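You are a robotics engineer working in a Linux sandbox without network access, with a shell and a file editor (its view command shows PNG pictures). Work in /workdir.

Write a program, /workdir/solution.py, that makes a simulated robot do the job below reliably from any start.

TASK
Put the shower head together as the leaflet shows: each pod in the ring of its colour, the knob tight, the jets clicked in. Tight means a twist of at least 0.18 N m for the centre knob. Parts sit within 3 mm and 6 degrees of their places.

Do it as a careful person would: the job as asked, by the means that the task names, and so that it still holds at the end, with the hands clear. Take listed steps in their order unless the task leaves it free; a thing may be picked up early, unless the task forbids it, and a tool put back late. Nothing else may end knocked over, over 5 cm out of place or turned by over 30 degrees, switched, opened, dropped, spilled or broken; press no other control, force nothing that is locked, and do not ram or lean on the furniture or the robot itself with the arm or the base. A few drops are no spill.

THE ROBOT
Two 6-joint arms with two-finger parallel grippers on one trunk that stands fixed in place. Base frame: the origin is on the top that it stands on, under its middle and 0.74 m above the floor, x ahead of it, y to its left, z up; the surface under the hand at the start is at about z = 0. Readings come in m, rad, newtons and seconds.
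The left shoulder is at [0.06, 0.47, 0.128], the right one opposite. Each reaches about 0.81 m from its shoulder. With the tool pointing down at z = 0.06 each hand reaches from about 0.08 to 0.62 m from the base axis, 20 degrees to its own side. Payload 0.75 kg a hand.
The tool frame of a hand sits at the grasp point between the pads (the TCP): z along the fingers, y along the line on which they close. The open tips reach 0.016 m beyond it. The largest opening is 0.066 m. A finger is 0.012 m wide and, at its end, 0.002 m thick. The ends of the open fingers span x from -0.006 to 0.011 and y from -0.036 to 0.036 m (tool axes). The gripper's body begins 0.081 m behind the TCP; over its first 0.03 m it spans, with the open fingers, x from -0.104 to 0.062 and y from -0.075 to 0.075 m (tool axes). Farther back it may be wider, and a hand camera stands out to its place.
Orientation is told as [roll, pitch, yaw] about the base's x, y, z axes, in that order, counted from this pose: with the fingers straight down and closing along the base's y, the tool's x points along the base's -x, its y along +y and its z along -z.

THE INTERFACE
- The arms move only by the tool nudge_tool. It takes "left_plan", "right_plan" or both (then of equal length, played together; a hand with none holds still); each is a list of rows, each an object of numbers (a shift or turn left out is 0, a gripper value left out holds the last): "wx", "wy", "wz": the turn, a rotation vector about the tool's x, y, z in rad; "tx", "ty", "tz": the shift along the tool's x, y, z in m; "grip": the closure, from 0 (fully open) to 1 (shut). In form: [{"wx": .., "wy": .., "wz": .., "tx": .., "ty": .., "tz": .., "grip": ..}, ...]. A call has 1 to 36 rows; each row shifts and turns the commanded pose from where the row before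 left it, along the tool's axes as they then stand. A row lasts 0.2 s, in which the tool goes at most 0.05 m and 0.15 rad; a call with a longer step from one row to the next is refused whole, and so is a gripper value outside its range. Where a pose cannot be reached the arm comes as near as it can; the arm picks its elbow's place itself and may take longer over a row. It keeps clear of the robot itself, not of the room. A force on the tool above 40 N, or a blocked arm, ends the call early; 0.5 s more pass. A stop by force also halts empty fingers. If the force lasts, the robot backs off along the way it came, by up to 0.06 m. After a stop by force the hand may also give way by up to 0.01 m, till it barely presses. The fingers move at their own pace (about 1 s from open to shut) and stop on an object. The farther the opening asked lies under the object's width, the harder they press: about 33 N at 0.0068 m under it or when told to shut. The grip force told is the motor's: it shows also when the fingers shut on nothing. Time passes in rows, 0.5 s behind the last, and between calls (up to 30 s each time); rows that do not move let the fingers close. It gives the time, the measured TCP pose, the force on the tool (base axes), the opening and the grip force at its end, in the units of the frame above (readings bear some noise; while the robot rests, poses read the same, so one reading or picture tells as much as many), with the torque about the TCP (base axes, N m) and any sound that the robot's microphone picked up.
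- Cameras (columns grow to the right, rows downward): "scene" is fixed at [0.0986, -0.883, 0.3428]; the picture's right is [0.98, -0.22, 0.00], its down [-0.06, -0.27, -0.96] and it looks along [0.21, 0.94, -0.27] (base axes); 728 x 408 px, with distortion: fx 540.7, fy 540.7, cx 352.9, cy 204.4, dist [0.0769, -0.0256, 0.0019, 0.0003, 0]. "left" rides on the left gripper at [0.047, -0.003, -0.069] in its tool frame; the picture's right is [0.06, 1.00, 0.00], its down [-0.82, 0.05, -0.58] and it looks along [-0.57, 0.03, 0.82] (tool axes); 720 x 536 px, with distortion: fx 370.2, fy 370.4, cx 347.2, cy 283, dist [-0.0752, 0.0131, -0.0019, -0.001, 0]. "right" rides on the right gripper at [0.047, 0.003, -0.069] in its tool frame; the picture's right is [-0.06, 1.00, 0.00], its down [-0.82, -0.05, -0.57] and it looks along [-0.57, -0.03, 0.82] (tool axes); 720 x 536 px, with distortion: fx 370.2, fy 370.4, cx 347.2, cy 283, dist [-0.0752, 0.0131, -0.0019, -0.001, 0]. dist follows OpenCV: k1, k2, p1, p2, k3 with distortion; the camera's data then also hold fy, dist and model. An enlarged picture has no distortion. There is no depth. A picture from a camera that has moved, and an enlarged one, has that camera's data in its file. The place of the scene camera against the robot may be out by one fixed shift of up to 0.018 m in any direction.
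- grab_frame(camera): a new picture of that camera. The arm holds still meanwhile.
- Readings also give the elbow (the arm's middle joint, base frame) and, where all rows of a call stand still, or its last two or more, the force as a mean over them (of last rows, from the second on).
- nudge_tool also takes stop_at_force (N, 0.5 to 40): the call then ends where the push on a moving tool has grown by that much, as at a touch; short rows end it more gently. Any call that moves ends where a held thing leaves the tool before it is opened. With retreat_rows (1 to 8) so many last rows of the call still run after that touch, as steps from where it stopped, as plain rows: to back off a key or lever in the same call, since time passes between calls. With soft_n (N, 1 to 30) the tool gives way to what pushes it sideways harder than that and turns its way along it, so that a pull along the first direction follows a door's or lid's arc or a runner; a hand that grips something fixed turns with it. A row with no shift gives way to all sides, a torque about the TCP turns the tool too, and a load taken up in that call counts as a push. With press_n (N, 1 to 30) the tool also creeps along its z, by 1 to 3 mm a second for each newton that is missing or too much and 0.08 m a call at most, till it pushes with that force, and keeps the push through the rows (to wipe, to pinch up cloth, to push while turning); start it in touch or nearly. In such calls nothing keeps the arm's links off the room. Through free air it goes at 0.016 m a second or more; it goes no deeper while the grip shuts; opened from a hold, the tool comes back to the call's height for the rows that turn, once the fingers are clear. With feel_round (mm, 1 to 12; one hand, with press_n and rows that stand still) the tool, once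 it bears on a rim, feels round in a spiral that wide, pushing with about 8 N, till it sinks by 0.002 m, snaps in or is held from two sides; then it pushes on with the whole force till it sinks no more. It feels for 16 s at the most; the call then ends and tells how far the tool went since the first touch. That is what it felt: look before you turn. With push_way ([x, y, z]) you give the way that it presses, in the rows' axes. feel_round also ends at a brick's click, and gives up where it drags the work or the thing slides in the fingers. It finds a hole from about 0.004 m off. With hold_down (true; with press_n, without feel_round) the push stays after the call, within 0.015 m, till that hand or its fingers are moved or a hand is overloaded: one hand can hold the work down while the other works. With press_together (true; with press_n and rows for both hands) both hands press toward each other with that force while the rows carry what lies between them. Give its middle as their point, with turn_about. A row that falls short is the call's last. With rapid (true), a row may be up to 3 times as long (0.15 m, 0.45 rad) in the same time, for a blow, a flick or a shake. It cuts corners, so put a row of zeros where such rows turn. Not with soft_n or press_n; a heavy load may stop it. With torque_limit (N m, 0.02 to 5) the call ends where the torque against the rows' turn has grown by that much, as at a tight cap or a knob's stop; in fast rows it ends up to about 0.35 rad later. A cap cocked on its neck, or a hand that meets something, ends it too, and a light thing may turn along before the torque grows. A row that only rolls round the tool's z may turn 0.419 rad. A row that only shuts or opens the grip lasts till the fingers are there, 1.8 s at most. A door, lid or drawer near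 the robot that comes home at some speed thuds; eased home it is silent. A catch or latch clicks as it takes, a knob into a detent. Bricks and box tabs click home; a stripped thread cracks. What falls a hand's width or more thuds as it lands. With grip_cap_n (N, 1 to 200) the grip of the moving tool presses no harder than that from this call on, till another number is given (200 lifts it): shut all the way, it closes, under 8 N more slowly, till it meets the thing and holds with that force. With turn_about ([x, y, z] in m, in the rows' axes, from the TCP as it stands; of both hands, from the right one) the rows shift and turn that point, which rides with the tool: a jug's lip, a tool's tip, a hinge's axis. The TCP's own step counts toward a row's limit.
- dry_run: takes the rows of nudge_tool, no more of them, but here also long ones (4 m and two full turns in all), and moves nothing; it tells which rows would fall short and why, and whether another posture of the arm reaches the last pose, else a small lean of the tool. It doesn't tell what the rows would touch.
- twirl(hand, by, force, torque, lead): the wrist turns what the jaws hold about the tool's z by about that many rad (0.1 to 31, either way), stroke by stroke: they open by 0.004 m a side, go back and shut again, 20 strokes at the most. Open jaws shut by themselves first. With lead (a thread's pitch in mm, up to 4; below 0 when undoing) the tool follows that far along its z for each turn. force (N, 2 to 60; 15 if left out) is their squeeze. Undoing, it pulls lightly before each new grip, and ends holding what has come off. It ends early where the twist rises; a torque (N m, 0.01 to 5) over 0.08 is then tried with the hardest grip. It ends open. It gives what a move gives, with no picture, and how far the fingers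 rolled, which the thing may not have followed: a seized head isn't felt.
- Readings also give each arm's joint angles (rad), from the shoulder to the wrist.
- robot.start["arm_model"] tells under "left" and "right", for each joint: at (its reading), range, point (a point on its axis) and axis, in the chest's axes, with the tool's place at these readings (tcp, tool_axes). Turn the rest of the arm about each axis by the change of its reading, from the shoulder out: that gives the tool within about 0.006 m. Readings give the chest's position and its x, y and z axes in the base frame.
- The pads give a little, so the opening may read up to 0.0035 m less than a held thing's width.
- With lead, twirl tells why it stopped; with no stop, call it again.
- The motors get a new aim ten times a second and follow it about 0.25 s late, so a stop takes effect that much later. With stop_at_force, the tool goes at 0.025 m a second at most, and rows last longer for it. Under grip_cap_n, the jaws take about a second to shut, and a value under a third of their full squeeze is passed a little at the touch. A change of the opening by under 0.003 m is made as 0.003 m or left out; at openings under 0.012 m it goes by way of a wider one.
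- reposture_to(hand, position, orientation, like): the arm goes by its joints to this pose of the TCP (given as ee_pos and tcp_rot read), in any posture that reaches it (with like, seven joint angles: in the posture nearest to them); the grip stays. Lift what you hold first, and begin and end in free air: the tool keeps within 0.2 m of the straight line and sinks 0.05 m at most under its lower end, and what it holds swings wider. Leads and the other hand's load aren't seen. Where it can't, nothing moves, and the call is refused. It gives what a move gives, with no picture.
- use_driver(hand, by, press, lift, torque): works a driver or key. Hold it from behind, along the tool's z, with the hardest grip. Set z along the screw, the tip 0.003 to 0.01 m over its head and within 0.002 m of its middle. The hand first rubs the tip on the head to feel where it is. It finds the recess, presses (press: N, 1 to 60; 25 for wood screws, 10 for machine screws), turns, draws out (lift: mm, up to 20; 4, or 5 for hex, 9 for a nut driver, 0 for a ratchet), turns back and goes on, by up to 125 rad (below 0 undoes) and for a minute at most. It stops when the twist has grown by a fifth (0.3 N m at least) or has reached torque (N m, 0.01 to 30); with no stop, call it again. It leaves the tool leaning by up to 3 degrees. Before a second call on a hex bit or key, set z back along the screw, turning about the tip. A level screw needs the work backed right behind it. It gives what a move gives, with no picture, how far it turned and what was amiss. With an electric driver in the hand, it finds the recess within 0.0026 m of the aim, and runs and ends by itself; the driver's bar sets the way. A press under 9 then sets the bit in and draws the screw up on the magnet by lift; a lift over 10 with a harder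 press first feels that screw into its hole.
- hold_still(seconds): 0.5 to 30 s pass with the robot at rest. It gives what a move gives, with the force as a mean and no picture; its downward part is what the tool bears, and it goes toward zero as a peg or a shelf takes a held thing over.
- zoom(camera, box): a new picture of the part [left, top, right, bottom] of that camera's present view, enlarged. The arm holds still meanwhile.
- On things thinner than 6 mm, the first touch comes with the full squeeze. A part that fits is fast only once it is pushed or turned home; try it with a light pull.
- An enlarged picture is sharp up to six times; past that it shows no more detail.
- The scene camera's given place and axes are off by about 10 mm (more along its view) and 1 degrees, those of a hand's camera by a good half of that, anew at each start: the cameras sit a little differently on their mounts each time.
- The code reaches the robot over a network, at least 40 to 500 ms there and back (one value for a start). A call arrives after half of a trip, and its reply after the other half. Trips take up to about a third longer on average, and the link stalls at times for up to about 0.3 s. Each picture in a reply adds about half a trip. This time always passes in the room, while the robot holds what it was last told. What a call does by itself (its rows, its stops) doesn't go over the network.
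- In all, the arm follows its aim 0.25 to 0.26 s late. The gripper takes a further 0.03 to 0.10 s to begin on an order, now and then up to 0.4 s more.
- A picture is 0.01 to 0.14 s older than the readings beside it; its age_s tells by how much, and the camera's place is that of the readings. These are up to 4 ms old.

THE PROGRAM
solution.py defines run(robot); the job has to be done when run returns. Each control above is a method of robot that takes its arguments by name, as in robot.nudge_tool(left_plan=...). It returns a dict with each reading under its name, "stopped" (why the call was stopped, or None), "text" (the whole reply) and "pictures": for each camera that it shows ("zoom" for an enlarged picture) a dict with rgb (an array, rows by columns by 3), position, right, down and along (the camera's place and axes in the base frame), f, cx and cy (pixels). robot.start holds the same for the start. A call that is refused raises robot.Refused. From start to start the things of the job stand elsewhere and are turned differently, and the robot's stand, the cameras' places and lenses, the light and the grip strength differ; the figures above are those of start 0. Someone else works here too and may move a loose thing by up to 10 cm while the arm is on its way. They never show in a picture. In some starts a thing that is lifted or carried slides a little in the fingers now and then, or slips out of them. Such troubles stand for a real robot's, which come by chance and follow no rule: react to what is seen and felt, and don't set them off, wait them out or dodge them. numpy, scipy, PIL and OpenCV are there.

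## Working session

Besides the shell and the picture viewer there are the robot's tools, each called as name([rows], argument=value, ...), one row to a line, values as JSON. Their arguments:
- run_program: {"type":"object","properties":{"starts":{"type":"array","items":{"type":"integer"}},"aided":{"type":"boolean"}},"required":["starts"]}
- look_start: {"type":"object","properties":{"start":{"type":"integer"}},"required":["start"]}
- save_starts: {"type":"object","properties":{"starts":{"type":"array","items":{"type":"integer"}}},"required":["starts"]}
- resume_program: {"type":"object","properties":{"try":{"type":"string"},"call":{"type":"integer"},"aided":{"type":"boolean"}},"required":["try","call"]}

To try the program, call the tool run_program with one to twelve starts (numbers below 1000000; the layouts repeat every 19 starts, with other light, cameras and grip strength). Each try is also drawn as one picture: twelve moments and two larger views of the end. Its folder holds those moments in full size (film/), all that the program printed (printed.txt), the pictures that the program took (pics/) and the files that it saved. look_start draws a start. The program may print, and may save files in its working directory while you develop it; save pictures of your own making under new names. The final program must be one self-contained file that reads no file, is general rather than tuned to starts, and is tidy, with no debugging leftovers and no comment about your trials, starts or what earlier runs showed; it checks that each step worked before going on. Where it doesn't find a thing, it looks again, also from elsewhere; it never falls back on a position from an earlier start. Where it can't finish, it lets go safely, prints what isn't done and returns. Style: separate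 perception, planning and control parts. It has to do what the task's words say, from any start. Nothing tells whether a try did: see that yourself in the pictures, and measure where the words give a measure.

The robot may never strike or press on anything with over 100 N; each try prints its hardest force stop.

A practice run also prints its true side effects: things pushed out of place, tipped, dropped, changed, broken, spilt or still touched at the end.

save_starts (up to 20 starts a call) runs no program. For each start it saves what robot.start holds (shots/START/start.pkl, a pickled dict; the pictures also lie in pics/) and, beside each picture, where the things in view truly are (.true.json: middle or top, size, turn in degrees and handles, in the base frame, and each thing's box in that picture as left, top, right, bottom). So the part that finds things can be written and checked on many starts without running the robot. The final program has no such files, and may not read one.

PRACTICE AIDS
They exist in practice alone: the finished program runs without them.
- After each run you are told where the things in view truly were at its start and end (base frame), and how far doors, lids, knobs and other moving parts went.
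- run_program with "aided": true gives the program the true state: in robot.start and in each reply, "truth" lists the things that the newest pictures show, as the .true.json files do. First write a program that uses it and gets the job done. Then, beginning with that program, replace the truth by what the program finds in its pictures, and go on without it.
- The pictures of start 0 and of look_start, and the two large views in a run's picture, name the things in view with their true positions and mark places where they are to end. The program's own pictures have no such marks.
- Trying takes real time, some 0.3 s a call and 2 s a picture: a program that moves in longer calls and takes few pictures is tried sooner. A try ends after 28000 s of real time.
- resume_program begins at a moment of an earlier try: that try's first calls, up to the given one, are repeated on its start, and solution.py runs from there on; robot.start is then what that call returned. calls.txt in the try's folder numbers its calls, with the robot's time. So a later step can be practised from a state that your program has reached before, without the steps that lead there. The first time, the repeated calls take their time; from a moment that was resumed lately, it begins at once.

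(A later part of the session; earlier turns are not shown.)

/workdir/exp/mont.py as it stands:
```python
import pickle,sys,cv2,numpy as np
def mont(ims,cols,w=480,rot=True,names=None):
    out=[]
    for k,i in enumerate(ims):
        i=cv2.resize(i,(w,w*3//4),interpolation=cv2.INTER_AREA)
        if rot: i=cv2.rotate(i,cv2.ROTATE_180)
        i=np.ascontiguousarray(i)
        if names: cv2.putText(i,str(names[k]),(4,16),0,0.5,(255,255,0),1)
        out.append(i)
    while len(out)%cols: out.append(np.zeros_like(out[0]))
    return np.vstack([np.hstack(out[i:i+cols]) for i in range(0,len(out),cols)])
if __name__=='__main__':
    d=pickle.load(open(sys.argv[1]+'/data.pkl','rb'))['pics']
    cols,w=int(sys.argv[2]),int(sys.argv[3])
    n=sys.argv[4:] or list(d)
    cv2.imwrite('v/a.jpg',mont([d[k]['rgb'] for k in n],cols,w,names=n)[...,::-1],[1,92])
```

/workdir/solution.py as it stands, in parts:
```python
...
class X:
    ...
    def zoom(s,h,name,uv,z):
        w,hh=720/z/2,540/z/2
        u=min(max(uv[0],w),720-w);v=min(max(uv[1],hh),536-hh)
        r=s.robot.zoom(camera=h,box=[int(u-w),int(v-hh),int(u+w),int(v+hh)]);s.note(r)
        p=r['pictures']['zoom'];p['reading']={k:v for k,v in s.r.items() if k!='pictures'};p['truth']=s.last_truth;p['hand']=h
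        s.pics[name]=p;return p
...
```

View /workdir/v/a.jpg

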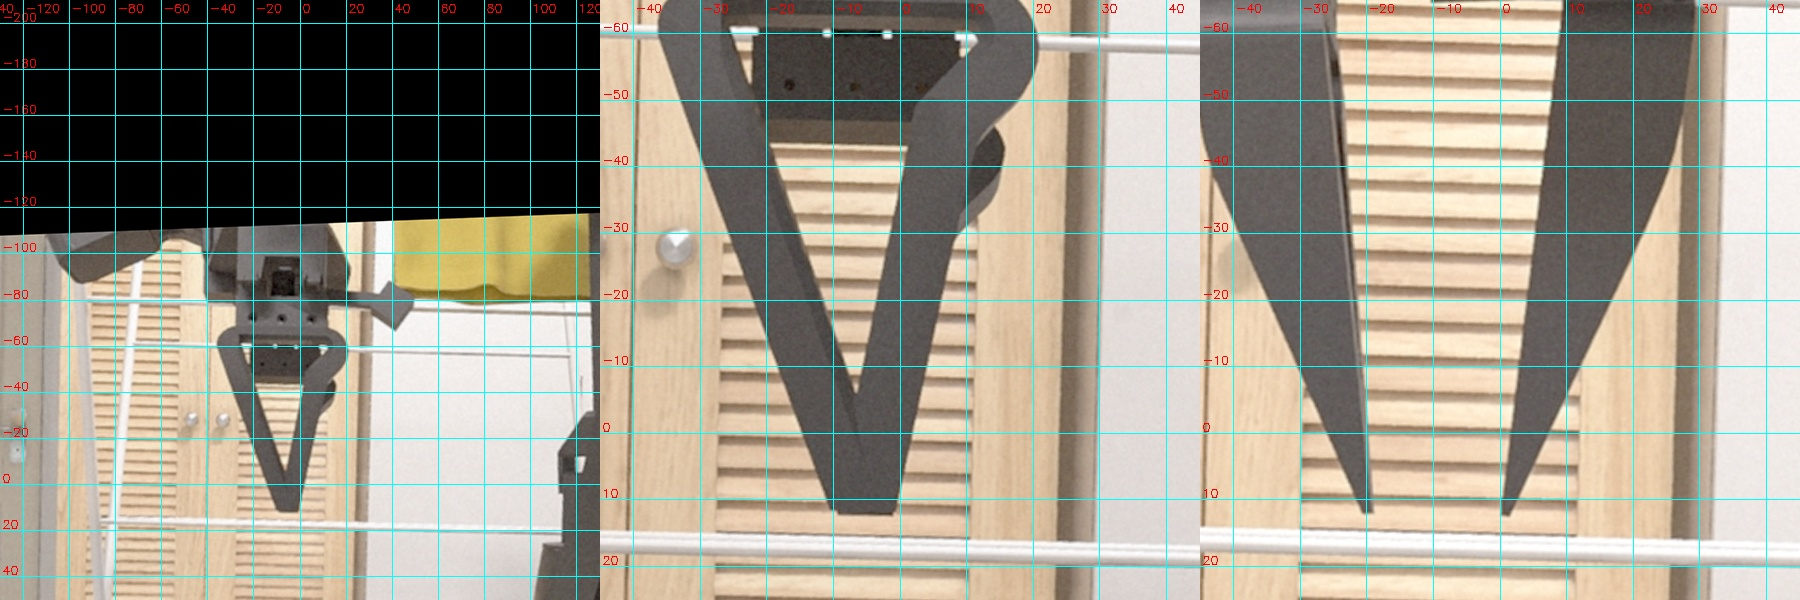

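```bash
cd /workdir; df -h . | tail -1
mkdir -p src; cat > src/a_geometry.py <<'E'
"""Put the shower head together as its leaflet shows.

The file is laid out in layers: geometry, the parts' shapes, perception,
planning, control, and last the job itself.  Lengths are metres and angles
radians; a pose is a 4 x 4 matrix in the base frame.
"""
from dataclasses import dataclass, field

import cv2
import numpy as np
from scipy import ndimage
from scipy.optimize import least_squares
from scipy.spatial.transform import Rotation

# =============================================================================
# Geometry
# =============================================================================

MM = 0.001
DEG = np.pi / 180
X_AXIS, Y_AXIS, UP = np.eye(3)
FINGERS_DOWN = np.diag([-1.0, 1.0, -1.0])


class Setback(Exception):
    """A step did not work out; it may be tried again."""


def turn(vector):
    """The rotation matrix of a rotation vector."""
    return cv2.Rodrigues(np.asarray(vector, float))[0]


def turn_vector(axes):
    return Rotation.from_matrix(axes).as_rotvec()


def pose(position=(0, 0, 0), axes=np.eye(3)):
    result = np.eye(4)
    result[:3, :3], result[:3, 3] = axes, position
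    return result


def inverse(frame):
    return pose(-frame[:3, :3].T @ frame[:3, 3], frame[:3, :3].T)


def carry(frame, points):
    """Points given in a frame, expressed in that frame's parent."""
    return np.asarray(points) @ frame[:3, :3].T + frame[:3, 3]


def shifted(frame, shift):
    return pose(frame[:3, 3] + shift, frame[:3, :3])


def unit(vectors):
    return vectors / (np.linalg.norm(vectors, axis=-1, keepdims=True) + 1e-12)


def wrap(angle, period=2 * np.pi):
    return (angle + period / 2) % period - period / 2


def heading(vector):
    return np.arctan2(vector[1], vector[0])


def tilt(frame):
    """The angle between a frame's z axis and the vertical."""
    return np.arccos(np.clip(frame[2, 2], -1, 1))


def apart(a, b):
    """The level distance between two points."""
    return np.hypot(a[0] - b[0], a[1] - b[1])


def axes_along(axis):
    """The least rotation that takes z to the given direction."""
    normal = np.cross(UP, axis)
    about = unit(normal) if np.linalg.norm(normal) > 1e-9 else X_AXIS
    return turn(about * np.arctan2(np.linalg.norm(normal), axis[2]))


def tool_axes(yaw, lean=0.0):
    """Fingers down, the camera looking toward `yaw`, the tips swung that way by `lean`."""
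    return turn(UP * yaw) @ turn(Y_AXIS * -lean) @ FINGERS_DOWN


def circle(radius, count, phase=0.0):
    """Points evenly spaced on a circle about the origin, as rows of x, y."""
    angles = (np.arange(count) + phase) * 2 * np.pi / count
    return radius * np.c_[np.cos(angles), np.sin(angles)]


class Linkage:
    """One arm's kinematics.  Joints: waist, shoulder, elbow, twist, pitch, roll.

    Shoulder and elbow are counted between the lines that join the joints' axes.
    """

    LOW = np.array([-2.9, -1.5, 0.22, -1.35, 0.3, -2.9])
    HIGH = np.array([2.9, 1.38, 2.84, 1.35, 2.15, 2.9])

    def __init__(self, model, chest):
        points = np.array(model["point"])
        self.shoulder = points[1] + chest
        self.upper = np.linalg.norm(points[3] - points[1])
        self.fore = np.linalg.norm(points[5] - points[3])
        self.hand = np.linalg.norm(model["tcp"] - points[5])

    def forward(self, joints):
        waist = turn(UP * joints[0])
        upper = waist @ turn(Y_AXIS * joints[1])
        fore = upper @ turn(Y_AXIS * joints[2])
        tool = fore @ turn(UP * joints[3]) @ turn(Y_AXIS * joints[4]) @ turn(UP * joints[5])
        reach = upper[:, 2] * self.upper + fore[:, 2] * self.fore + tool[:, 2] * self.hand
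        return pose(self.shoulder + reach, tool)

    def joints(self, tool):
        """The joint angles of a tool pose; out of reach, the elbow comes out straight."""
        wrist = tool[:3, 3] - tool[:3, 2] * self.hand - self.shoulder
        cosine = (wrist @ wrist - self.upper**2 - self.fore**2) / (2 * self.upper * self.fore)
        elbow = np.arccos(np.clip(cosine, -1, 1))
        slope = np.arctan2(np.hypot(wrist[0], wrist[1]), wrist[2])
        shoulder = slope - np.arctan2(self.fore * np.sin(elbow), self.upper + self.fore * np.cos(elbow))
        waist = heading(wrist)
        rest = (turn(UP * waist) @ turn(Y_AXIS * (shoulder + elbow))).T @ tool[:3, :3]
        return np.array([waist, shoulder, elbow, heading(rest[:, 2]), np.arccos(np.clip(rest[2, 2], -1, 1)),
                         np.arctan2(rest[2, 1], -rest[2, 0])])

    def allows(self, joints):
        return bool(np.all((joints > self.LOW) & (joints < self.HIGH)))

    def bearing(self, point):
        """The direction from the shoulder to a point."""
        return heading(np.asarray(point) - self.shoulder)


E
cat > exp/e4.py <<'E'
import pickle
class XA:
    def __init__(s,robot,side,log):
        s.robot=robot;s.side=side;s.r=robot.start;s.log=log
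        s.link=Linkage(robot.start['arm_model'][side],np.array(robot.start['chest position']))
        s.cmd=s.reading();p=robot.start['pictures'][side];s.lens=p
        s.mount=inverse(s.reading())@pose(p['position'],np.array([p['right'],p['down'],p['along']]).T)
    def reading(s): return pose(s.r[s.side+'_ee_pos'],Rotation.from_euler('xyz',s.r[s.side+'_tcp_rot']).as_matrix()@FINGERS_DOWN)
    def go(s,T):
        a,b=s.link.joints(s.cmd),s.link.joints(T)
        n=int(max(np.linalg.norm(T[:3,3]-s.cmd[:3,3])/0.035,np.abs(b-a).sum()/0.14))+1
        rows=[];p0=s.cmd[:3,3].copy()
        for k in range(1,n+1):
            N=s.link.forward(a+(b-a)*k/n);N[2,3]=max(N[2,3],p0[2]+(T[2,3]-p0[2])*k/n)
            D=inverse(s.cmd)@N;s.cmd=N
            rows.append(dict(zip(['tx','ty','tz','wx','wy','wz'],map(float,np.r_[D[:3,3],turn_vector(D[:3,:3])]))))
        rows+=[{'tx':0}]*2
        for i in range(0,len(rows),36):
            s.r=s.robot.nudge_tool(**{s.side+'_plan':rows[i:i+36]})
            if s.r['stopped'] or 'reach' in s.r['text']: print('!!',s.side,s.r['stopped'],[l for l in s.r['text'].split('\n') if 'reach' in l])
    def snap(s,tag,P=None,size=None):
        box=[0,0,720,536]
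        if P is not None:
            X=carry(inverse(s.reading()@s.mount),P);uv=X[:2]/X[2]*370+[347,283];h=max(45,size/2/X[2]*370);w=h*4/3
            uv=np.clip(uv,[w,h],[720-w,536-h]);box=[int(v) for v in(uv[0]-w,uv[1]-h,uv[0]+w,uv[1]+h)]
        r=s.robot.zoom(camera=s.side,box=box);p=dict(r['pictures']['zoom']);p.pop('rgb')
        p.update(tag=tag,side=s.side,n=s.robot._n,truth=r['truth'],reading=s.reading(),gap=s.r[s.side+'_finger_gap']);s.log.append(p)
        for t in r['truth']:
            if t['name']!='jet nozzle': KNOWN[t['name']]=t
        return p
    def views(s,P,dists,leans):
        out=[]
        for d in dists:
            for lean in leans:
                for a in np.arange(-150,151,15)*DEG:
                    R=tool_axes(s.link.bearing(P)+a,lean)
                    T=pose(P-R@(s.mount[:3,3]+unit(np.array([-0.27,0,1]))*d),R)
                    q=s.link.joints(T);C=carry(T,CLOUD)
                    if s.link.allows(q) and q[2]>0.3 and C[:,2].min()>0.07 and (C[:,0]-0.5-0.45*C[:,2]).max()<0 and np.hypot(C[:,0],abs(C[:,1])-0.47).min()>0.14: out.append((T,q))
        return out
CLOUD=np.array([[0,.036,.016],[0,-.036,.016],[-.104,.03,-.09],[-.104,-.03,-.09],[.057,0,-.065],[.03,.075,-.08],[.03,-.075,-.08],[-.03,.075,-.08],[-.03,-.075,-.08]])
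KNOWN={}
def spread(c,n):
    ch=[min(c,key=lambda v:abs(v[1][5]))]
    while len(ch)<n: ch.append(max(c,key=lambda v:min(np.linalg.norm((v[1]-w[1])*[2,2,1,2,1,.6]) for w in ch)))
    return sorted(ch,key=lambda v:v[1][5])
def run(robot):
    log=[];A={h:XA(robot,h,log) for h in('left','right')}
    park=lambda h:pose([0.3,0.42 if h=='left' else -0.42,0.2],tool_axes(0))
    A['left'].go(park('left'))
    jets=[]
    for h,sg in(('right',-1),('left',1)):
        a=A[h]
        for y in(0.36,0.13):
            for x,lean in((0.22,-0.1),(0.29,0.0),(0.33,0.3))[::1 if y>0.2 else -1]:
                a.go(pose([x,sg*y,0.2],tool_axes(0,lean)));p=a.snap('survey')
                for t in p['truth']:
                    if t['name']=='jet nozzle' and all(apart(t['centre'],j['centre'])>0.01 for j in jets): jets.append(t)
        a.go(park(h))
    for h,plate in(('right','spray plate'),('left','channel plate')):
        a=A[h];P=np.array(KNOWN[plate]['centre'])
        for T,q in spread(a.views(P,[0.17,0.23],[-0.3,0,0.3]),8): a.go(T);a.snap(plate,P,0.135)
        if h=='right':
            P=np.array(KNOWN['shower head body']['centre'])+[0.061,0,0]
            for T,q in spread(a.views(P,[0.16,0.2],[-0.2,0,0.2,0.4]),5): a.go(T);a.snap('bowl',P,0.135)
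        else:
            a.go(pose([0.27,0.08,0.2],tool_axes(-1.2,0.5)));a.snap('tie',np.array(KNOWN['spray plate']['centre']),0.16)
        for t in [KNOWN[k] for k in('clay bead pod','mineral bead pod','carbon bead pod','flow limiter','massage rotor','centre knob') if k in KNOWN]+jets:
            P=np.array(KNOWN.get(t['name'],t)['centre'])
            if (P[1]>0)!=(h=='left'): continue
            c=a.views(P,[0.17],[0.05,0.25,0.45]);q0=a.link.joints(a.cmd)
            if not c: print('no view',t['name']);continue
            v1=min(c,key=lambda v:np.linalg.norm(v[1]-q0)+3*(1+v[0][2,2]))
            ray=lambda T:unit(carry(T,a.mount[:3,3])-P)
            v2=min(c,key=lambda v:np.linalg.norm(v[1]-v1[1])+3*(1+v[0][2,2])+30*max(0,35*DEG-np.arccos(min(1,ray(v[0])@ray(v1[0])))))
            for T,q in(v1,v2): a.go(T);a.snap(t['name'],P,0.085 if 'rotor' in t['name'] else 0.07)['aim']=P
        a.go(park(h))
    pickle.dump(dict(log=log,start={k:v for k,v in robot.start.items() if k!='pictures'},mount={h:A[h].mount for h in A}),open('data.pkl','wb'))
E
cat src/a_geometry.py exp/e4.py > solution.py
```

```text
/dev/vda        252G  1.8G   80G   3% /
```

run_program(starts=[14], aided=true)

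```text
start 14: the program ran to its end; ended at 315 s after 117 calls; force stops 0; side effects: none; picture: runs/006_start14/film.png
truly, at the start (base frame, m): clay bead pod middle [0.182, 0.132, 0.008], turned 37.0 degrees; mineral bead pod middle [0.23, 0.181, 0.02], turned 116.0 degrees; carbon bead pod middle [0.214, 0.065, 0.008], turned -39.0 degrees; flow limiter middle [0.457, -0.01, 0.02], turned -167.0 degrees; channel plate middle [0.478, 0.201, 0.02], turned -122.0 degrees; massage rotor middle [0.304, 0.076, 0.018], turned 103.0 degrees; spray plate middle [0.403, -0.338, 0.019], turned -88.0 degrees; jet nozzle middle [0.328, -0.263, 0.02], turned 100.0 degrees; jet nozzle middle [0.191, -0.27, 0.008], turned -178.0 degrees; jet nozzle middle [0.253, -0.231, 0.018], turned 51.0 degrees; jet nozzle middle [0.518, -0.321, 0.008], turned 102.0 degrees; centre knob middle [0.472, -0.446, 0.021], turned 162.0 degrees; shower head body middle [0.354, -0.12, 0.044], turned -90.0 degrees; shower head parts board middle [0.36, -0.12, 0.015], turned -90.0 degrees; shower head leaflet middle [0.61, -0.091, 0.133], turned -91.0 degrees; small yellow t-shirt middle [0.295, 0.367, 0.03], its own corners (two of the hem, then the upper outer ends) [[0.241, 0.351, 0.001], [0.254, 0.413, 0.001], [0.277, 0.462, 0.001], [0.34, 0.349, 0.001]], the middle of its top edge [0.283, 0.418, 0.033], 21% lying open
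truly, at the end (base frame, m): clay bead pod middle [0.182, 0.132, 0.008], turned 37.0 degrees; mineral bead pod middle [0.23, 0.181, 0.02], turned 116.0 degrees; carbon bead pod middle [0.214, 0.065, 0.008], turned -39.0 degrees; flow limiter middle [0.457, -0.01, 0.02], turned -167.0 degrees; channel plate middle [0.478, 0.201, 0.02], turned -122.0 degrees; massage rotor middle [0.304, 0.076, 0.018], turned 103.0 degrees; spray plate middle [0.403, -0.338, 0.019], turned -88.0 degrees; jet nozzle middle [0.328, -0.263, 0.02], turned 100.0 degrees; jet nozzle middle [0.253, -0.231, 0.018], turned 51.0 degrees; jet nozzle middle [0.518, -0.321, 0.008], turned 102.0 degrees; centre knob middle [0.472, -0.446, 0.021], turned 162.0 degrees; small yellow t-shirt middle [0.295, 0.367, 0.03], its own corners (two of the hem, then the upper outer ends) [[0.241, 0.351, 0.001], [0.254, 0.413, 0.001], [0.277, 0.462, 0.001], [0.34, 0.349, 0.001]], the middle of its top edge [0.283, 0.418, 0.033], 21% lying open; shower head body middle [0.354, -0.12, 0.044], turned -90.0 degrees; shower head parts board middle [0.36, -0.12, 0.015], turned -90.0 degrees; hand towel middle [0.116, -0.709, 0.433], its own corners [[-0.005, -0.712, 0.305], [0.234, -0.719, 0.307], [0.232, -0.696, 0.315], [-0.002, -0.701, 0.316]], 6% lying open
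```

```bash
cd /workdir; ls runs; cat runs/006_start14/printed.txt | head; python3 - <<'E'
import pickle,cv2,sys,numpy as np
sys.path.insert(0,'exp')
from mont import mont
d=pickle.load(open('runs/006_start14/data.pkl','rb'))
L=d['log'];print(len(L),[(p['n'],p['tag'][:5]) for p in L][:14])
import os;print(sorted(os.listdir('runs/006_start14/pics'))[6:14])
ims=[cv2.imread('runs/006_start14/pics/%03d_zoom.png'%p['n']) for p in L]
cv2.imwrite('v/a.jpg',mont(ims,9,200,names=[p['tag'][:6] for p in L]))
E
```

```text
002_start0
003_start0
004_start0
004_start3
005_start3
006_start14
54 [(4, 'surve'), (6, 'surve'), (8, 'surve'), (10, 'surve'), (12, 'surve'), (14, 'surve'), (17, 'surve'), (19, 'surve'), (21, 'surve'), (23, 'surve'), (25, 'surve'), (27, 'surve'), (31, 'spray'), (33, 'spray')]
['004_zoom.json', '004_zoom.png', '007_zoom.json', '007_zoom.png', '009_zoom.json', '009_zoom.png', '012_zoom.json', '012_zoom.png'][ WARN:0@0.021] global loadsave.cpp:275 findDecoder imread_('runs/006_start14/pics/006_zoom.png'): can't open/read file: check file path/integrity
[ WARN:0@0.021] global loadsave.cpp:275 findDecoder imread_('runs/006_start14/pics/008_zoom.png'): can't open/read file: check file path/integrity
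[ WARN:0@0.022] global loadsave.cpp:275 findDecoder imread_('runs/006_start14/pics/010_zoom.png'): can't open/read file: check file path/integrity
[ WARN:0@0.053] global loadsave.cpp:275 findDecoder imread_('runs/006_start14/pics/019_zoom.png'): can't open/read file: check file path/integrity
[ WARN:0@0.065] global loadsave.cpp:275 findDecoder imread_('runs/006_start14/pics/023_zoom.png'): can't open/read file: check file path/integrity
[ WARN:0@0.065] global loadsave.cpp:275 findDecoder imread_('runs/006_start14/pics/025_zoom.png'): can't open/read file: check file path/integrity
[ WARN:0@0.065] global loadsave.cpp:275 findDecoder imread_('runs/006_start14/pics/027_zoom.png'): can't open/read file: check file path/integrity
[ WARN:0@0.078] global loadsave.cpp:275 findDecoder imread_('runs/006_start14/pics/033_zoom.png'): can't open/read file: check file path/integrity
[ WARN:0@0.078] global loadsave.cpp:275 findDecoder imread_('runs/006_start14/pics/035_zoom.png'): can't open/read file: check file path/integrity
[ WARN:0@0.078] global loadsave.cpp:275 findDecoder imread_('runs/006_start14/pics/037_zoom.png'): can't open/read file: check file path/integrity
[ WARN:0@0.078] global loadsave.cpp:275 findDecoder imread_('runs/006_start14/pics/039_zoom.png'): can't open/read file: check file path/integrity
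[ WARN:0@0.078] global loadsave.cpp:275 findDecoder imread_('runs/006_start14/pics/041_zoom.png'): can't open/read file: check file path/integrity
[ WARN:0@0.089] global loadsave.cpp:275 findDecoder imread_('runs/006_start14/pics/045_zoom.png'): can't open/read file: check file path/integrity
[ WARN:0@0.089] global loadsave.cpp:275 findDecoder imread_('runs/006_start14/pics/048_zoom.png'): can't open/read file: check file path/integrity
[ WARN:0@0.089] global loadsave.cpp:275 findDecoder imread_('runs/006_start14/pics/050_zoom.png'): can't open/read file: check file path/integrity
[ WARN:0@0.089] global loadsave.cpp:275 findDecoder imread_('runs/006_start14/pics/053_zoom.png'): can't open/read file: check file path/integrity
[ WARN:0@0.099] global loadsave.cpp:275 findDecoder imread_('runs/006_start14/pics/057_zoom.png'): can't open/read file: check file path/integrity
[ WARN:0@0.099] global loadsave.cpp:275 findDecoder imread_('runs/006_start14/pics/059_zoom.png'): can't open/read file: check file path/integrity
[ WARN:0@0.110] global loadsave.cpp:275 findDecoder imread_('runs/006_start14/pics/063_zoom.png'): can't open/read file: check file path/integrity
[ WARN:0@0.120] global loadsave.cpp:275 findDecoder imread_('runs/006_start14/pics/067_zoom.png'): can't open/read file: check file path/integrity
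[ WARN:0@0.120] global loadsave.cpp:275 findDecoder imread_('runs/006_start14/pics/069_zoom.png'): can't open/read file: check file path/integrity
[ WARN:0@0.120] global loadsave.cpp:275 findDecoder imread_('runs/006_start14/pics/071_zoom.png'): can't open/read file: check file path/integrity
[ WARN:0@0.120] global loadsave.cpp:275 findDecoder imread_('runs/006_start14/pics/073_zoom.png'): can't open/read file: check file path/integrity
[ WARN:0@0.131] global loadsave.cpp:275 findDecoder imread_('runs/006_start14/pics/077_zoom.png'): can't open/read file: check file path/integrity
[ WARN:0@0.131] global loadsave.cpp:275 findDecoder imread_('runs/006_start14/pics/079_zoom.png'): can't open/read file: check file path/integrity
[ WARN:0@0.131] global loadsave.cpp:275 findDecoder imread_('runs/006_start14/pics/081_zoom.png'): can't open/read file: check file path/integrity
[ WARN:0@0.142] global loadsave.cpp:275 findDecoder imread_('runs/006_start14/pics/087_zoom.png'): can't open/read file: check file path/integrity
[ WARN:0@0.142] global loadsave.cpp:275 findDecoder imread_('runs/006_start14/pics/089_zoom.png'): can't open/read file: check file path/integrity
[ WARN:0@0.142] global loadsave.cpp:275 findDecoder imread_('runs/006_start14/pics/091_zoom.png'): can't open/read file: check file path/integrity
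[ WARN:0@0.142] global loadsave.cpp:275 findDecoder imread_('runs/006_start14/pics/093_zoom.png'): can't open/read file: check file path/integrity
[ WARN:0@0.164] global loadsave.cpp:275 findDecoder imread_('runs/006_start14/pics/099_zoom.png'): can't open/read file: check file path/integrity
[ WARN:0@0.164] global loadsave.cpp:275 findDecoder imread_('runs/006_start14/pics/101_zoom.png'): can't open/read file: check file path/integrity
[ WARN:0@0.164] global loadsave.cpp:275 findDecoder imread_('runs/006_start14/pics/103_zoom.png'): can't open/read file: check file path/integrity
[ WARN:0@0.164] global loadsave.cpp:275 findDecoder imread_('runs/006_start14/pics/105_zoom.png'): can't open/read file: check file path/integrity
[ WARN:0@0.174] global loadsave.cpp:275 findDecoder imread_('runs/006_start14/pics/109_zoom.png'): can't open/read file: check file path/integrity
[ WARN:0@0.174] global loadsave.cpp:275 findDecoder imread_('runs/006_start14/pics/111_zoom.png'): can't open/read file: check file path/integrity
[ WARN:0@0.174] global loadsave.cpp:275 findDecoder imread_('runs/006_start14/pics/113_zoom.png'): can't open/read file: check file path/integrity
[ WARN:0@0.187] global loadsave.cpp:275 findDecoder imread_('runs/006_start14/pics/117_zoom.png'): can't open/read file: check file path/integrity
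Traceback (most recent call last):
  File "<stdin>", line 8, in <module>
  File "/workdir/exp/mont.py", line 5, in mont
    i=cv2.resize(i,(w,w*3//4),interpolation=cv2.INTER_AREA)
cv2.error: OpenCV(4.12.0) /io/opencv/modules/imgproc/src/resize.cpp:4208: error: (-215:Assertion failed) !ssize.empty() in function 'resize'
```

View /workdir/v/a.jpg

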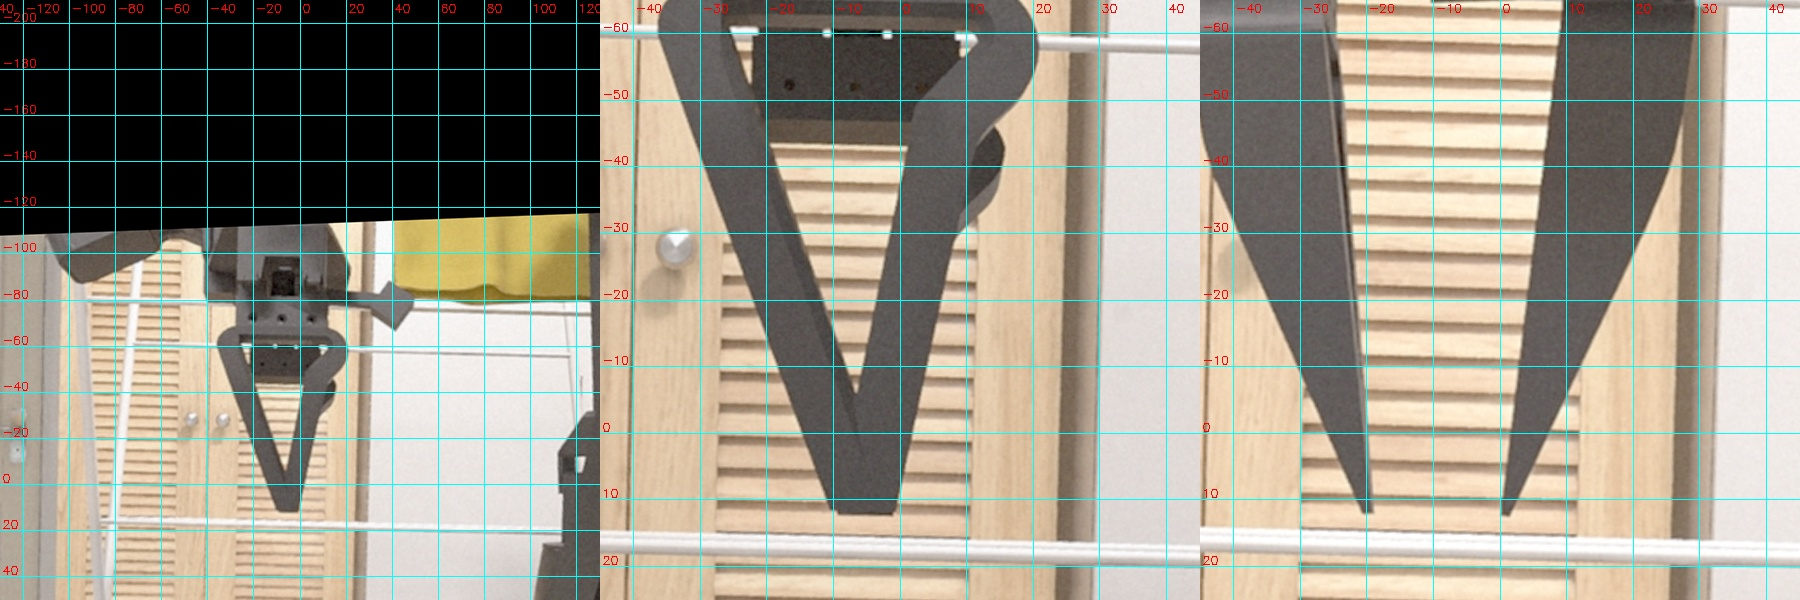

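```bash
cd /workdir && ls && cat src/a_geometry.py && cat exp/e4.py && nproc && free -g
```

```text
exp
pics
runs
shots
solution.py
src
start0
v
"""Put the shower head together as its leaflet shows.

The file is laid out in layers: geometry, the parts' shapes, perception,
planning, control, and last the job itself.  Lengths are metres and angles
radians; a pose is a 4 x 4 matrix in the base frame.
"""
from dataclasses import dataclass, field

import cv2
import numpy as np
from scipy import ndimage
from scipy.optimize import least_squares
from scipy.spatial.transform import Rotation

# =============================================================================
# Geometry
# =============================================================================

MM = 0.001
DEG = np.pi / 180
X_AXIS, Y_AXIS, UP = np.eye(3)
FINGERS_DOWN = np.diag([-1.0, 1.0, -1.0])


class Setback(Exception):
    """A step did not work out; it may be tried again."""


def turn(vector):
    """The rotation matrix of a rotation vector."""
    return cv2.Rodrigues(np.asarray(vector, float))[0]


def turn_vector(axes):
    return Rotation.from_matrix(axes).as_rotvec()


def pose(position=(0, 0, 0), axes=np.eye(3)):
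    result = np.eye(4)
    result[:3, :3], result[:3, 3] = axes, position
    return result


def inverse(frame):
    return pose(-frame[:3, :3].T @ frame[:3, 3], frame[:3, :3].T)


def carry(frame, points):
    """Points given in a frame, expressed in that frame's parent."""
    return np.asarray(points) @ frame[:3, :3].T + frame[:3, 3]


def shifted(frame, shift):
    return pose(frame[:3, 3] + shift, frame[:3, :3])


def unit(vectors):
    return vectors / (np.linalg.norm(vectors, axis=-1, keepdims=True) + 1e-12)


def wrap(angle, period=2 * np.pi):
    return (angle + period / 2) % period - period / 2


def heading(vector):
    return np.arctan2(vector[1], vector[0])


def tilt(frame):
    """The angle between a frame's z axis and the vertical."""
    return np.arccos(np.clip(frame[2, 2], -1, 1))


def apart(a, b):
    """The level distance between two points."""
    return np.hypot(a[0] - b[0], a[1] - b[1])


def axes_along(axis):
    """The least rotation that takes z to the given direction."""
    normal = np.cross(UP, axis)
    about = unit(normal) if np.linalg.norm(normal) > 1e-9 else X_AXIS
    return turn(about * np.arctan2(np.linalg.norm(normal), axis[2]))


def tool_axes(yaw, lean=0.0):
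    """Fingers down, the camera looking toward `yaw`, the tips swung that way by `lean`."""
    return turn(UP * yaw) @ turn(Y_AXIS * -lean) @ FINGERS_DOWN


def circle(radius, count, phase=0.0):
    """Points evenly spaced on a circle about the origin, as rows of x, y."""
    angles = (np.arange(count) + phase) * 2 * np.pi / count
    return radius * np.c_[np.cos(angles), np.sin(angles)]


class Linkage:
    """One arm's kinematics.  Joints: waist, shoulder, elbow, twist, pitch, roll.

    Shoulder and elbow are counted between the lines that join the joints' axes.
    """

    LOW = np.array([-2.9, -1.5, 0.22, -1.35, 0.3, -2.9])
    HIGH = np.array([2.9, 1.38, 2.84, 1.35, 2.15, 2.9])

    def __init__(self, model, chest):
        points = np.array(model["point"])
        self.shoulder = points[1] + chest
        self.upper = np.linalg.norm(points[3] - points[1])
        self.fore = np.linalg.norm(points[5] - points[3])
        self.hand = np.linalg.norm(model["tcp"] - points[5])

    def forward(self, joints):
        waist = turn(UP * joints[0])
        upper = waist @ turn(Y_AXIS * joints[1])
        fore = upper @ turn(Y_AXIS * joints[2])
        tool = fore @ turn(UP * joints[3]) @ turn(Y_AXIS * joints[4]) @ turn(UP * joints[5])
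        reach = upper[:, 2] * self.upper + fore[:, 2] * self.fore + tool[:, 2] * self.hand
        return pose(self.shoulder + reach, tool)

    def joints(self, tool):
        """The joint angles of a tool pose; out of reach, the elbow comes out straight."""
        wrist = tool[:3, 3] - tool[:3, 2] * self.hand - self.shoulder
        cosine = (wrist @ wrist - self.upper**2 - self.fore**2) / (2 * self.upper * self.fore)
        elbow = np.arccos(np.clip(cosine, -1, 1))
        slope = np.arctan2(np.hypot(wrist[0], wrist[1]), wrist[2])
        shoulder = slope - np.arctan2(self.fore * np.sin(elbow), self.upper + self.fore * np.cos(elbow))
        waist = heading(wrist)
        rest = (turn(UP * waist) @ turn(Y_AXIS * (shoulder + elbow))).T @ tool[:3, :3]
        return np.array([waist, shoulder, elbow, heading(rest[:, 2]), np.arccos(np.clip(rest[2, 2], -1, 1)),
                         np.arctan2(rest[2, 1], -rest[2, 0])])

    def allows(self, joints):
        return bool(np.all((joints > self.LOW) & (joints < self.HIGH)))

    def bearing(self, point):
        """The direction from the shoulder to a point."""
        return heading(np.asarray(point) - self.shoulder)


import pickle
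class XA:
    def __init__(s,robot,side,log):
        s.robot=robot;s.side=side;s.r=robot.start;s.log=log
        s.link=Linkage(robot.start['arm_model'][side],np.array(robot.start['chest position']))
        s.cmd=s.reading();p=robot.start['pictures'][side];s.lens=p
        s.mount=inverse(s.reading())@pose(p['position'],np.array([p['right'],p['down'],p['along']]).T)
    def reading(s): return pose(s.r[s.side+'_ee_pos'],Rotation.from_euler('xyz',s.r[s.side+'_tcp_rot']).as_matrix()@FINGERS_DOWN)
    def go(s,T):
        a,b=s.link.joints(s.cmd),s.link.joints(T)
        n=int(max(np.linalg.norm(T[:3,3]-s.cmd[:3,3])/0.035,np.abs(b-a).sum()/0.14))+1
        rows=[];p0=s.cmd[:3,3].copy()
        for k in range(1,n+1):
            N=s.link.forward(a+(b-a)*k/n);N[2,3]=max(N[2,3],p0[2]+(T[2,3]-p0[2])*k/n)
            D=inverse(s.cmd)@N;s.cmd=N
            rows.append(dict(zip(['tx','ty','tz','wx','wy','wz'],map(float,np.r_[D[:3,3],turn_vector(D[:3,:3])]))))
        rows+=[{'tx':0}]*2
        for i in range(0,len(rows),36):
            s.r=s.robot.nudge_tool(**{s.side+'_plan':rows[i:i+36]})
            if s.r['stopped'] or 'reach' in s.r['text']: print('!!',s.side,s.r['stopped'],[l for l in s.r['text'].split('\n') if 'reach' in l])
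    def snap(s,tag,P=None,size=None):
        box=[0,0,720,536]
        if P is not None:
            X=carry(inverse(s.reading()@s.mount),P);uv=X[:2]/X[2]*370+[347,283];h=max(45,size/2/X[2]*370);w=h*4/3
            uv=np.clip(uv,[w,h],[720-w,536-h]);box=[int(v) for v in(uv[0]-w,uv[1]-h,uv[0]+w,uv[1]+h)]
        r=s.robot.zoom(camera=s.side,box=box);p=dict(r['pictures']['zoom']);p.pop('rgb')
        p.update(tag=tag,side=s.side,n=s.robot._n,truth=r['truth'],reading=s.reading(),gap=s.r[s.side+'_finger_gap']);s.log.append(p)
        for t in r['truth']:
            if t['name']!='jet nozzle': KNOWN[t['name']]=t
        return p
    def views(s,P,dists,leans):
        out=[]
        for d in dists:
            for lean in leans:
                for a in np.arange(-150,151,15)*DEG:
                    R=tool_axes(s.link.bearing(P)+a,lean)
                    T=pose(P-R@(s.mount[:3,3]+unit(np.array([-0.27,0,1]))*d),R)
                    q=s.link.joints(T);C=carry(T,CLOUD)
                    if s.link.allows(q) and q[2]>0.3 and C[:,2].min()>0.07 and (C[:,0]-0.5-0.45*C[:,2]).max()<0 and np.hypot(C[:,0],abs(C[:,1])-0.47).min()>0.14: out.append((T,q))
        return out
CLOUD=np.array([[0,.036,.016],[0,-.036,.016],[-.104,.03,-.09],[-.104,-.03,-.09],[.057,0,-.065],[.03,.075,-.08],[.03,-.075,-.08],[-.03,.075,-.08],[-.03,-.075,-.08]])
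KNOWN={}
def spread(c,n):
    ch=[min(c,key=lambda v:abs(v[1][5]))]
    while len(ch)<n: ch.append(max(c,key=lambda v:min(np.linalg.norm((v[1]-w[1])*[2,2,1,2,1,.6]) for w in ch)))
    return sorted(ch,key=lambda v:v[1][5])
def run(robot):
    log=[];A={h:XA(robot,h,log) for h in('left','right')}
    park=lambda h:pose([0.3,0.42 if h=='left' else -0.42,0.2],tool_axes(0))
    A['left'].go(park('left'))
    jets=[]
    for h,sg in(('right',-1),('left',1)):
        a=A[h]
        for y in(0.36,0.13):
            for x,lean in((0.22,-0.1),(0.29,0.0),(0.33,0.3))[::1 if y>0.2 else -1]:
                a.go(pose([x,sg*y,0.2],tool_axes(0,lean)));p=a.snap('survey')
                for t in p['truth']:
                    if t['name']=='jet nozzle' and all(apart(t['centre'],j['centre'])>0.01 for j in jets): jets.append(t)
        a.go(park(h))
    for h,plate in(('right','spray plate'),('left','channel plate')):
        a=A[h];P=np.array(KNOWN[plate]['centre'])
        for T,q in spread(a.views(P,[0.17,0.23],[-0.3,0,0.3]),8): a.go(T);a.snap(plate,P,0.135)
        if h=='right':
            P=np.array(KNOWN['shower head body']['centre'])+[0.061,0,0]
            for T,q in spread(a.views(P,[0.16,0.2],[-0.2,0,0.2,0.4]),5): a.go(T);a.snap('bowl',P,0.135)
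        else:
            a.go(pose([0.27,0.08,0.2],tool_axes(-1.2,0.5)));a.snap('tie',np.array(KNOWN['spray plate']['centre']),0.16)
        for t in [KNOWN[k] for k in('clay bead pod','mineral bead pod','carbon bead pod','flow limiter','massage rotor','centre knob') if k in KNOWN]+jets:
            P=np.array(KNOWN.get(t['name'],t)['centre'])
            if (P[1]>0)!=(h=='left'): continue
            c=a.views(P,[0.17],[0.05,0.25,0.45]);q0=a.link.joints(a.cmd)
            if not c: print('no view',t['name']);continue
            v1=min(c,key=lambda v:np.linalg.norm(v[1]-q0)+3*(1+v[0][2,2]))
            ray=lambda T:unit(carry(T,a.mount[:3,3])-P)
            v2=min(c,key=lambda v:np.linalg.norm(v[1]-v1[1])+3*(1+v[0][2,2])+30*max(0,35*DEG-np.arccos(min(1,ray(v[0])@ray(v1[0])))))
            for T,q in(v1,v2): a.go(T);a.snap(t['name'],P,0.085 if 'rotor' in t['name'] else 0.07)['aim']=P
        a.go(park(h))
    pickle.dump(dict(log=log,start={k:v for k,v in robot.start.items() if k!='pictures'},mount={h:A[h].mount for h in A}),open('data.pkl','wb'))
2
               total        used        free      shared  buff/cache   available
Mem:               3           0           3           0           0           3
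Swap:              0           0           0
```

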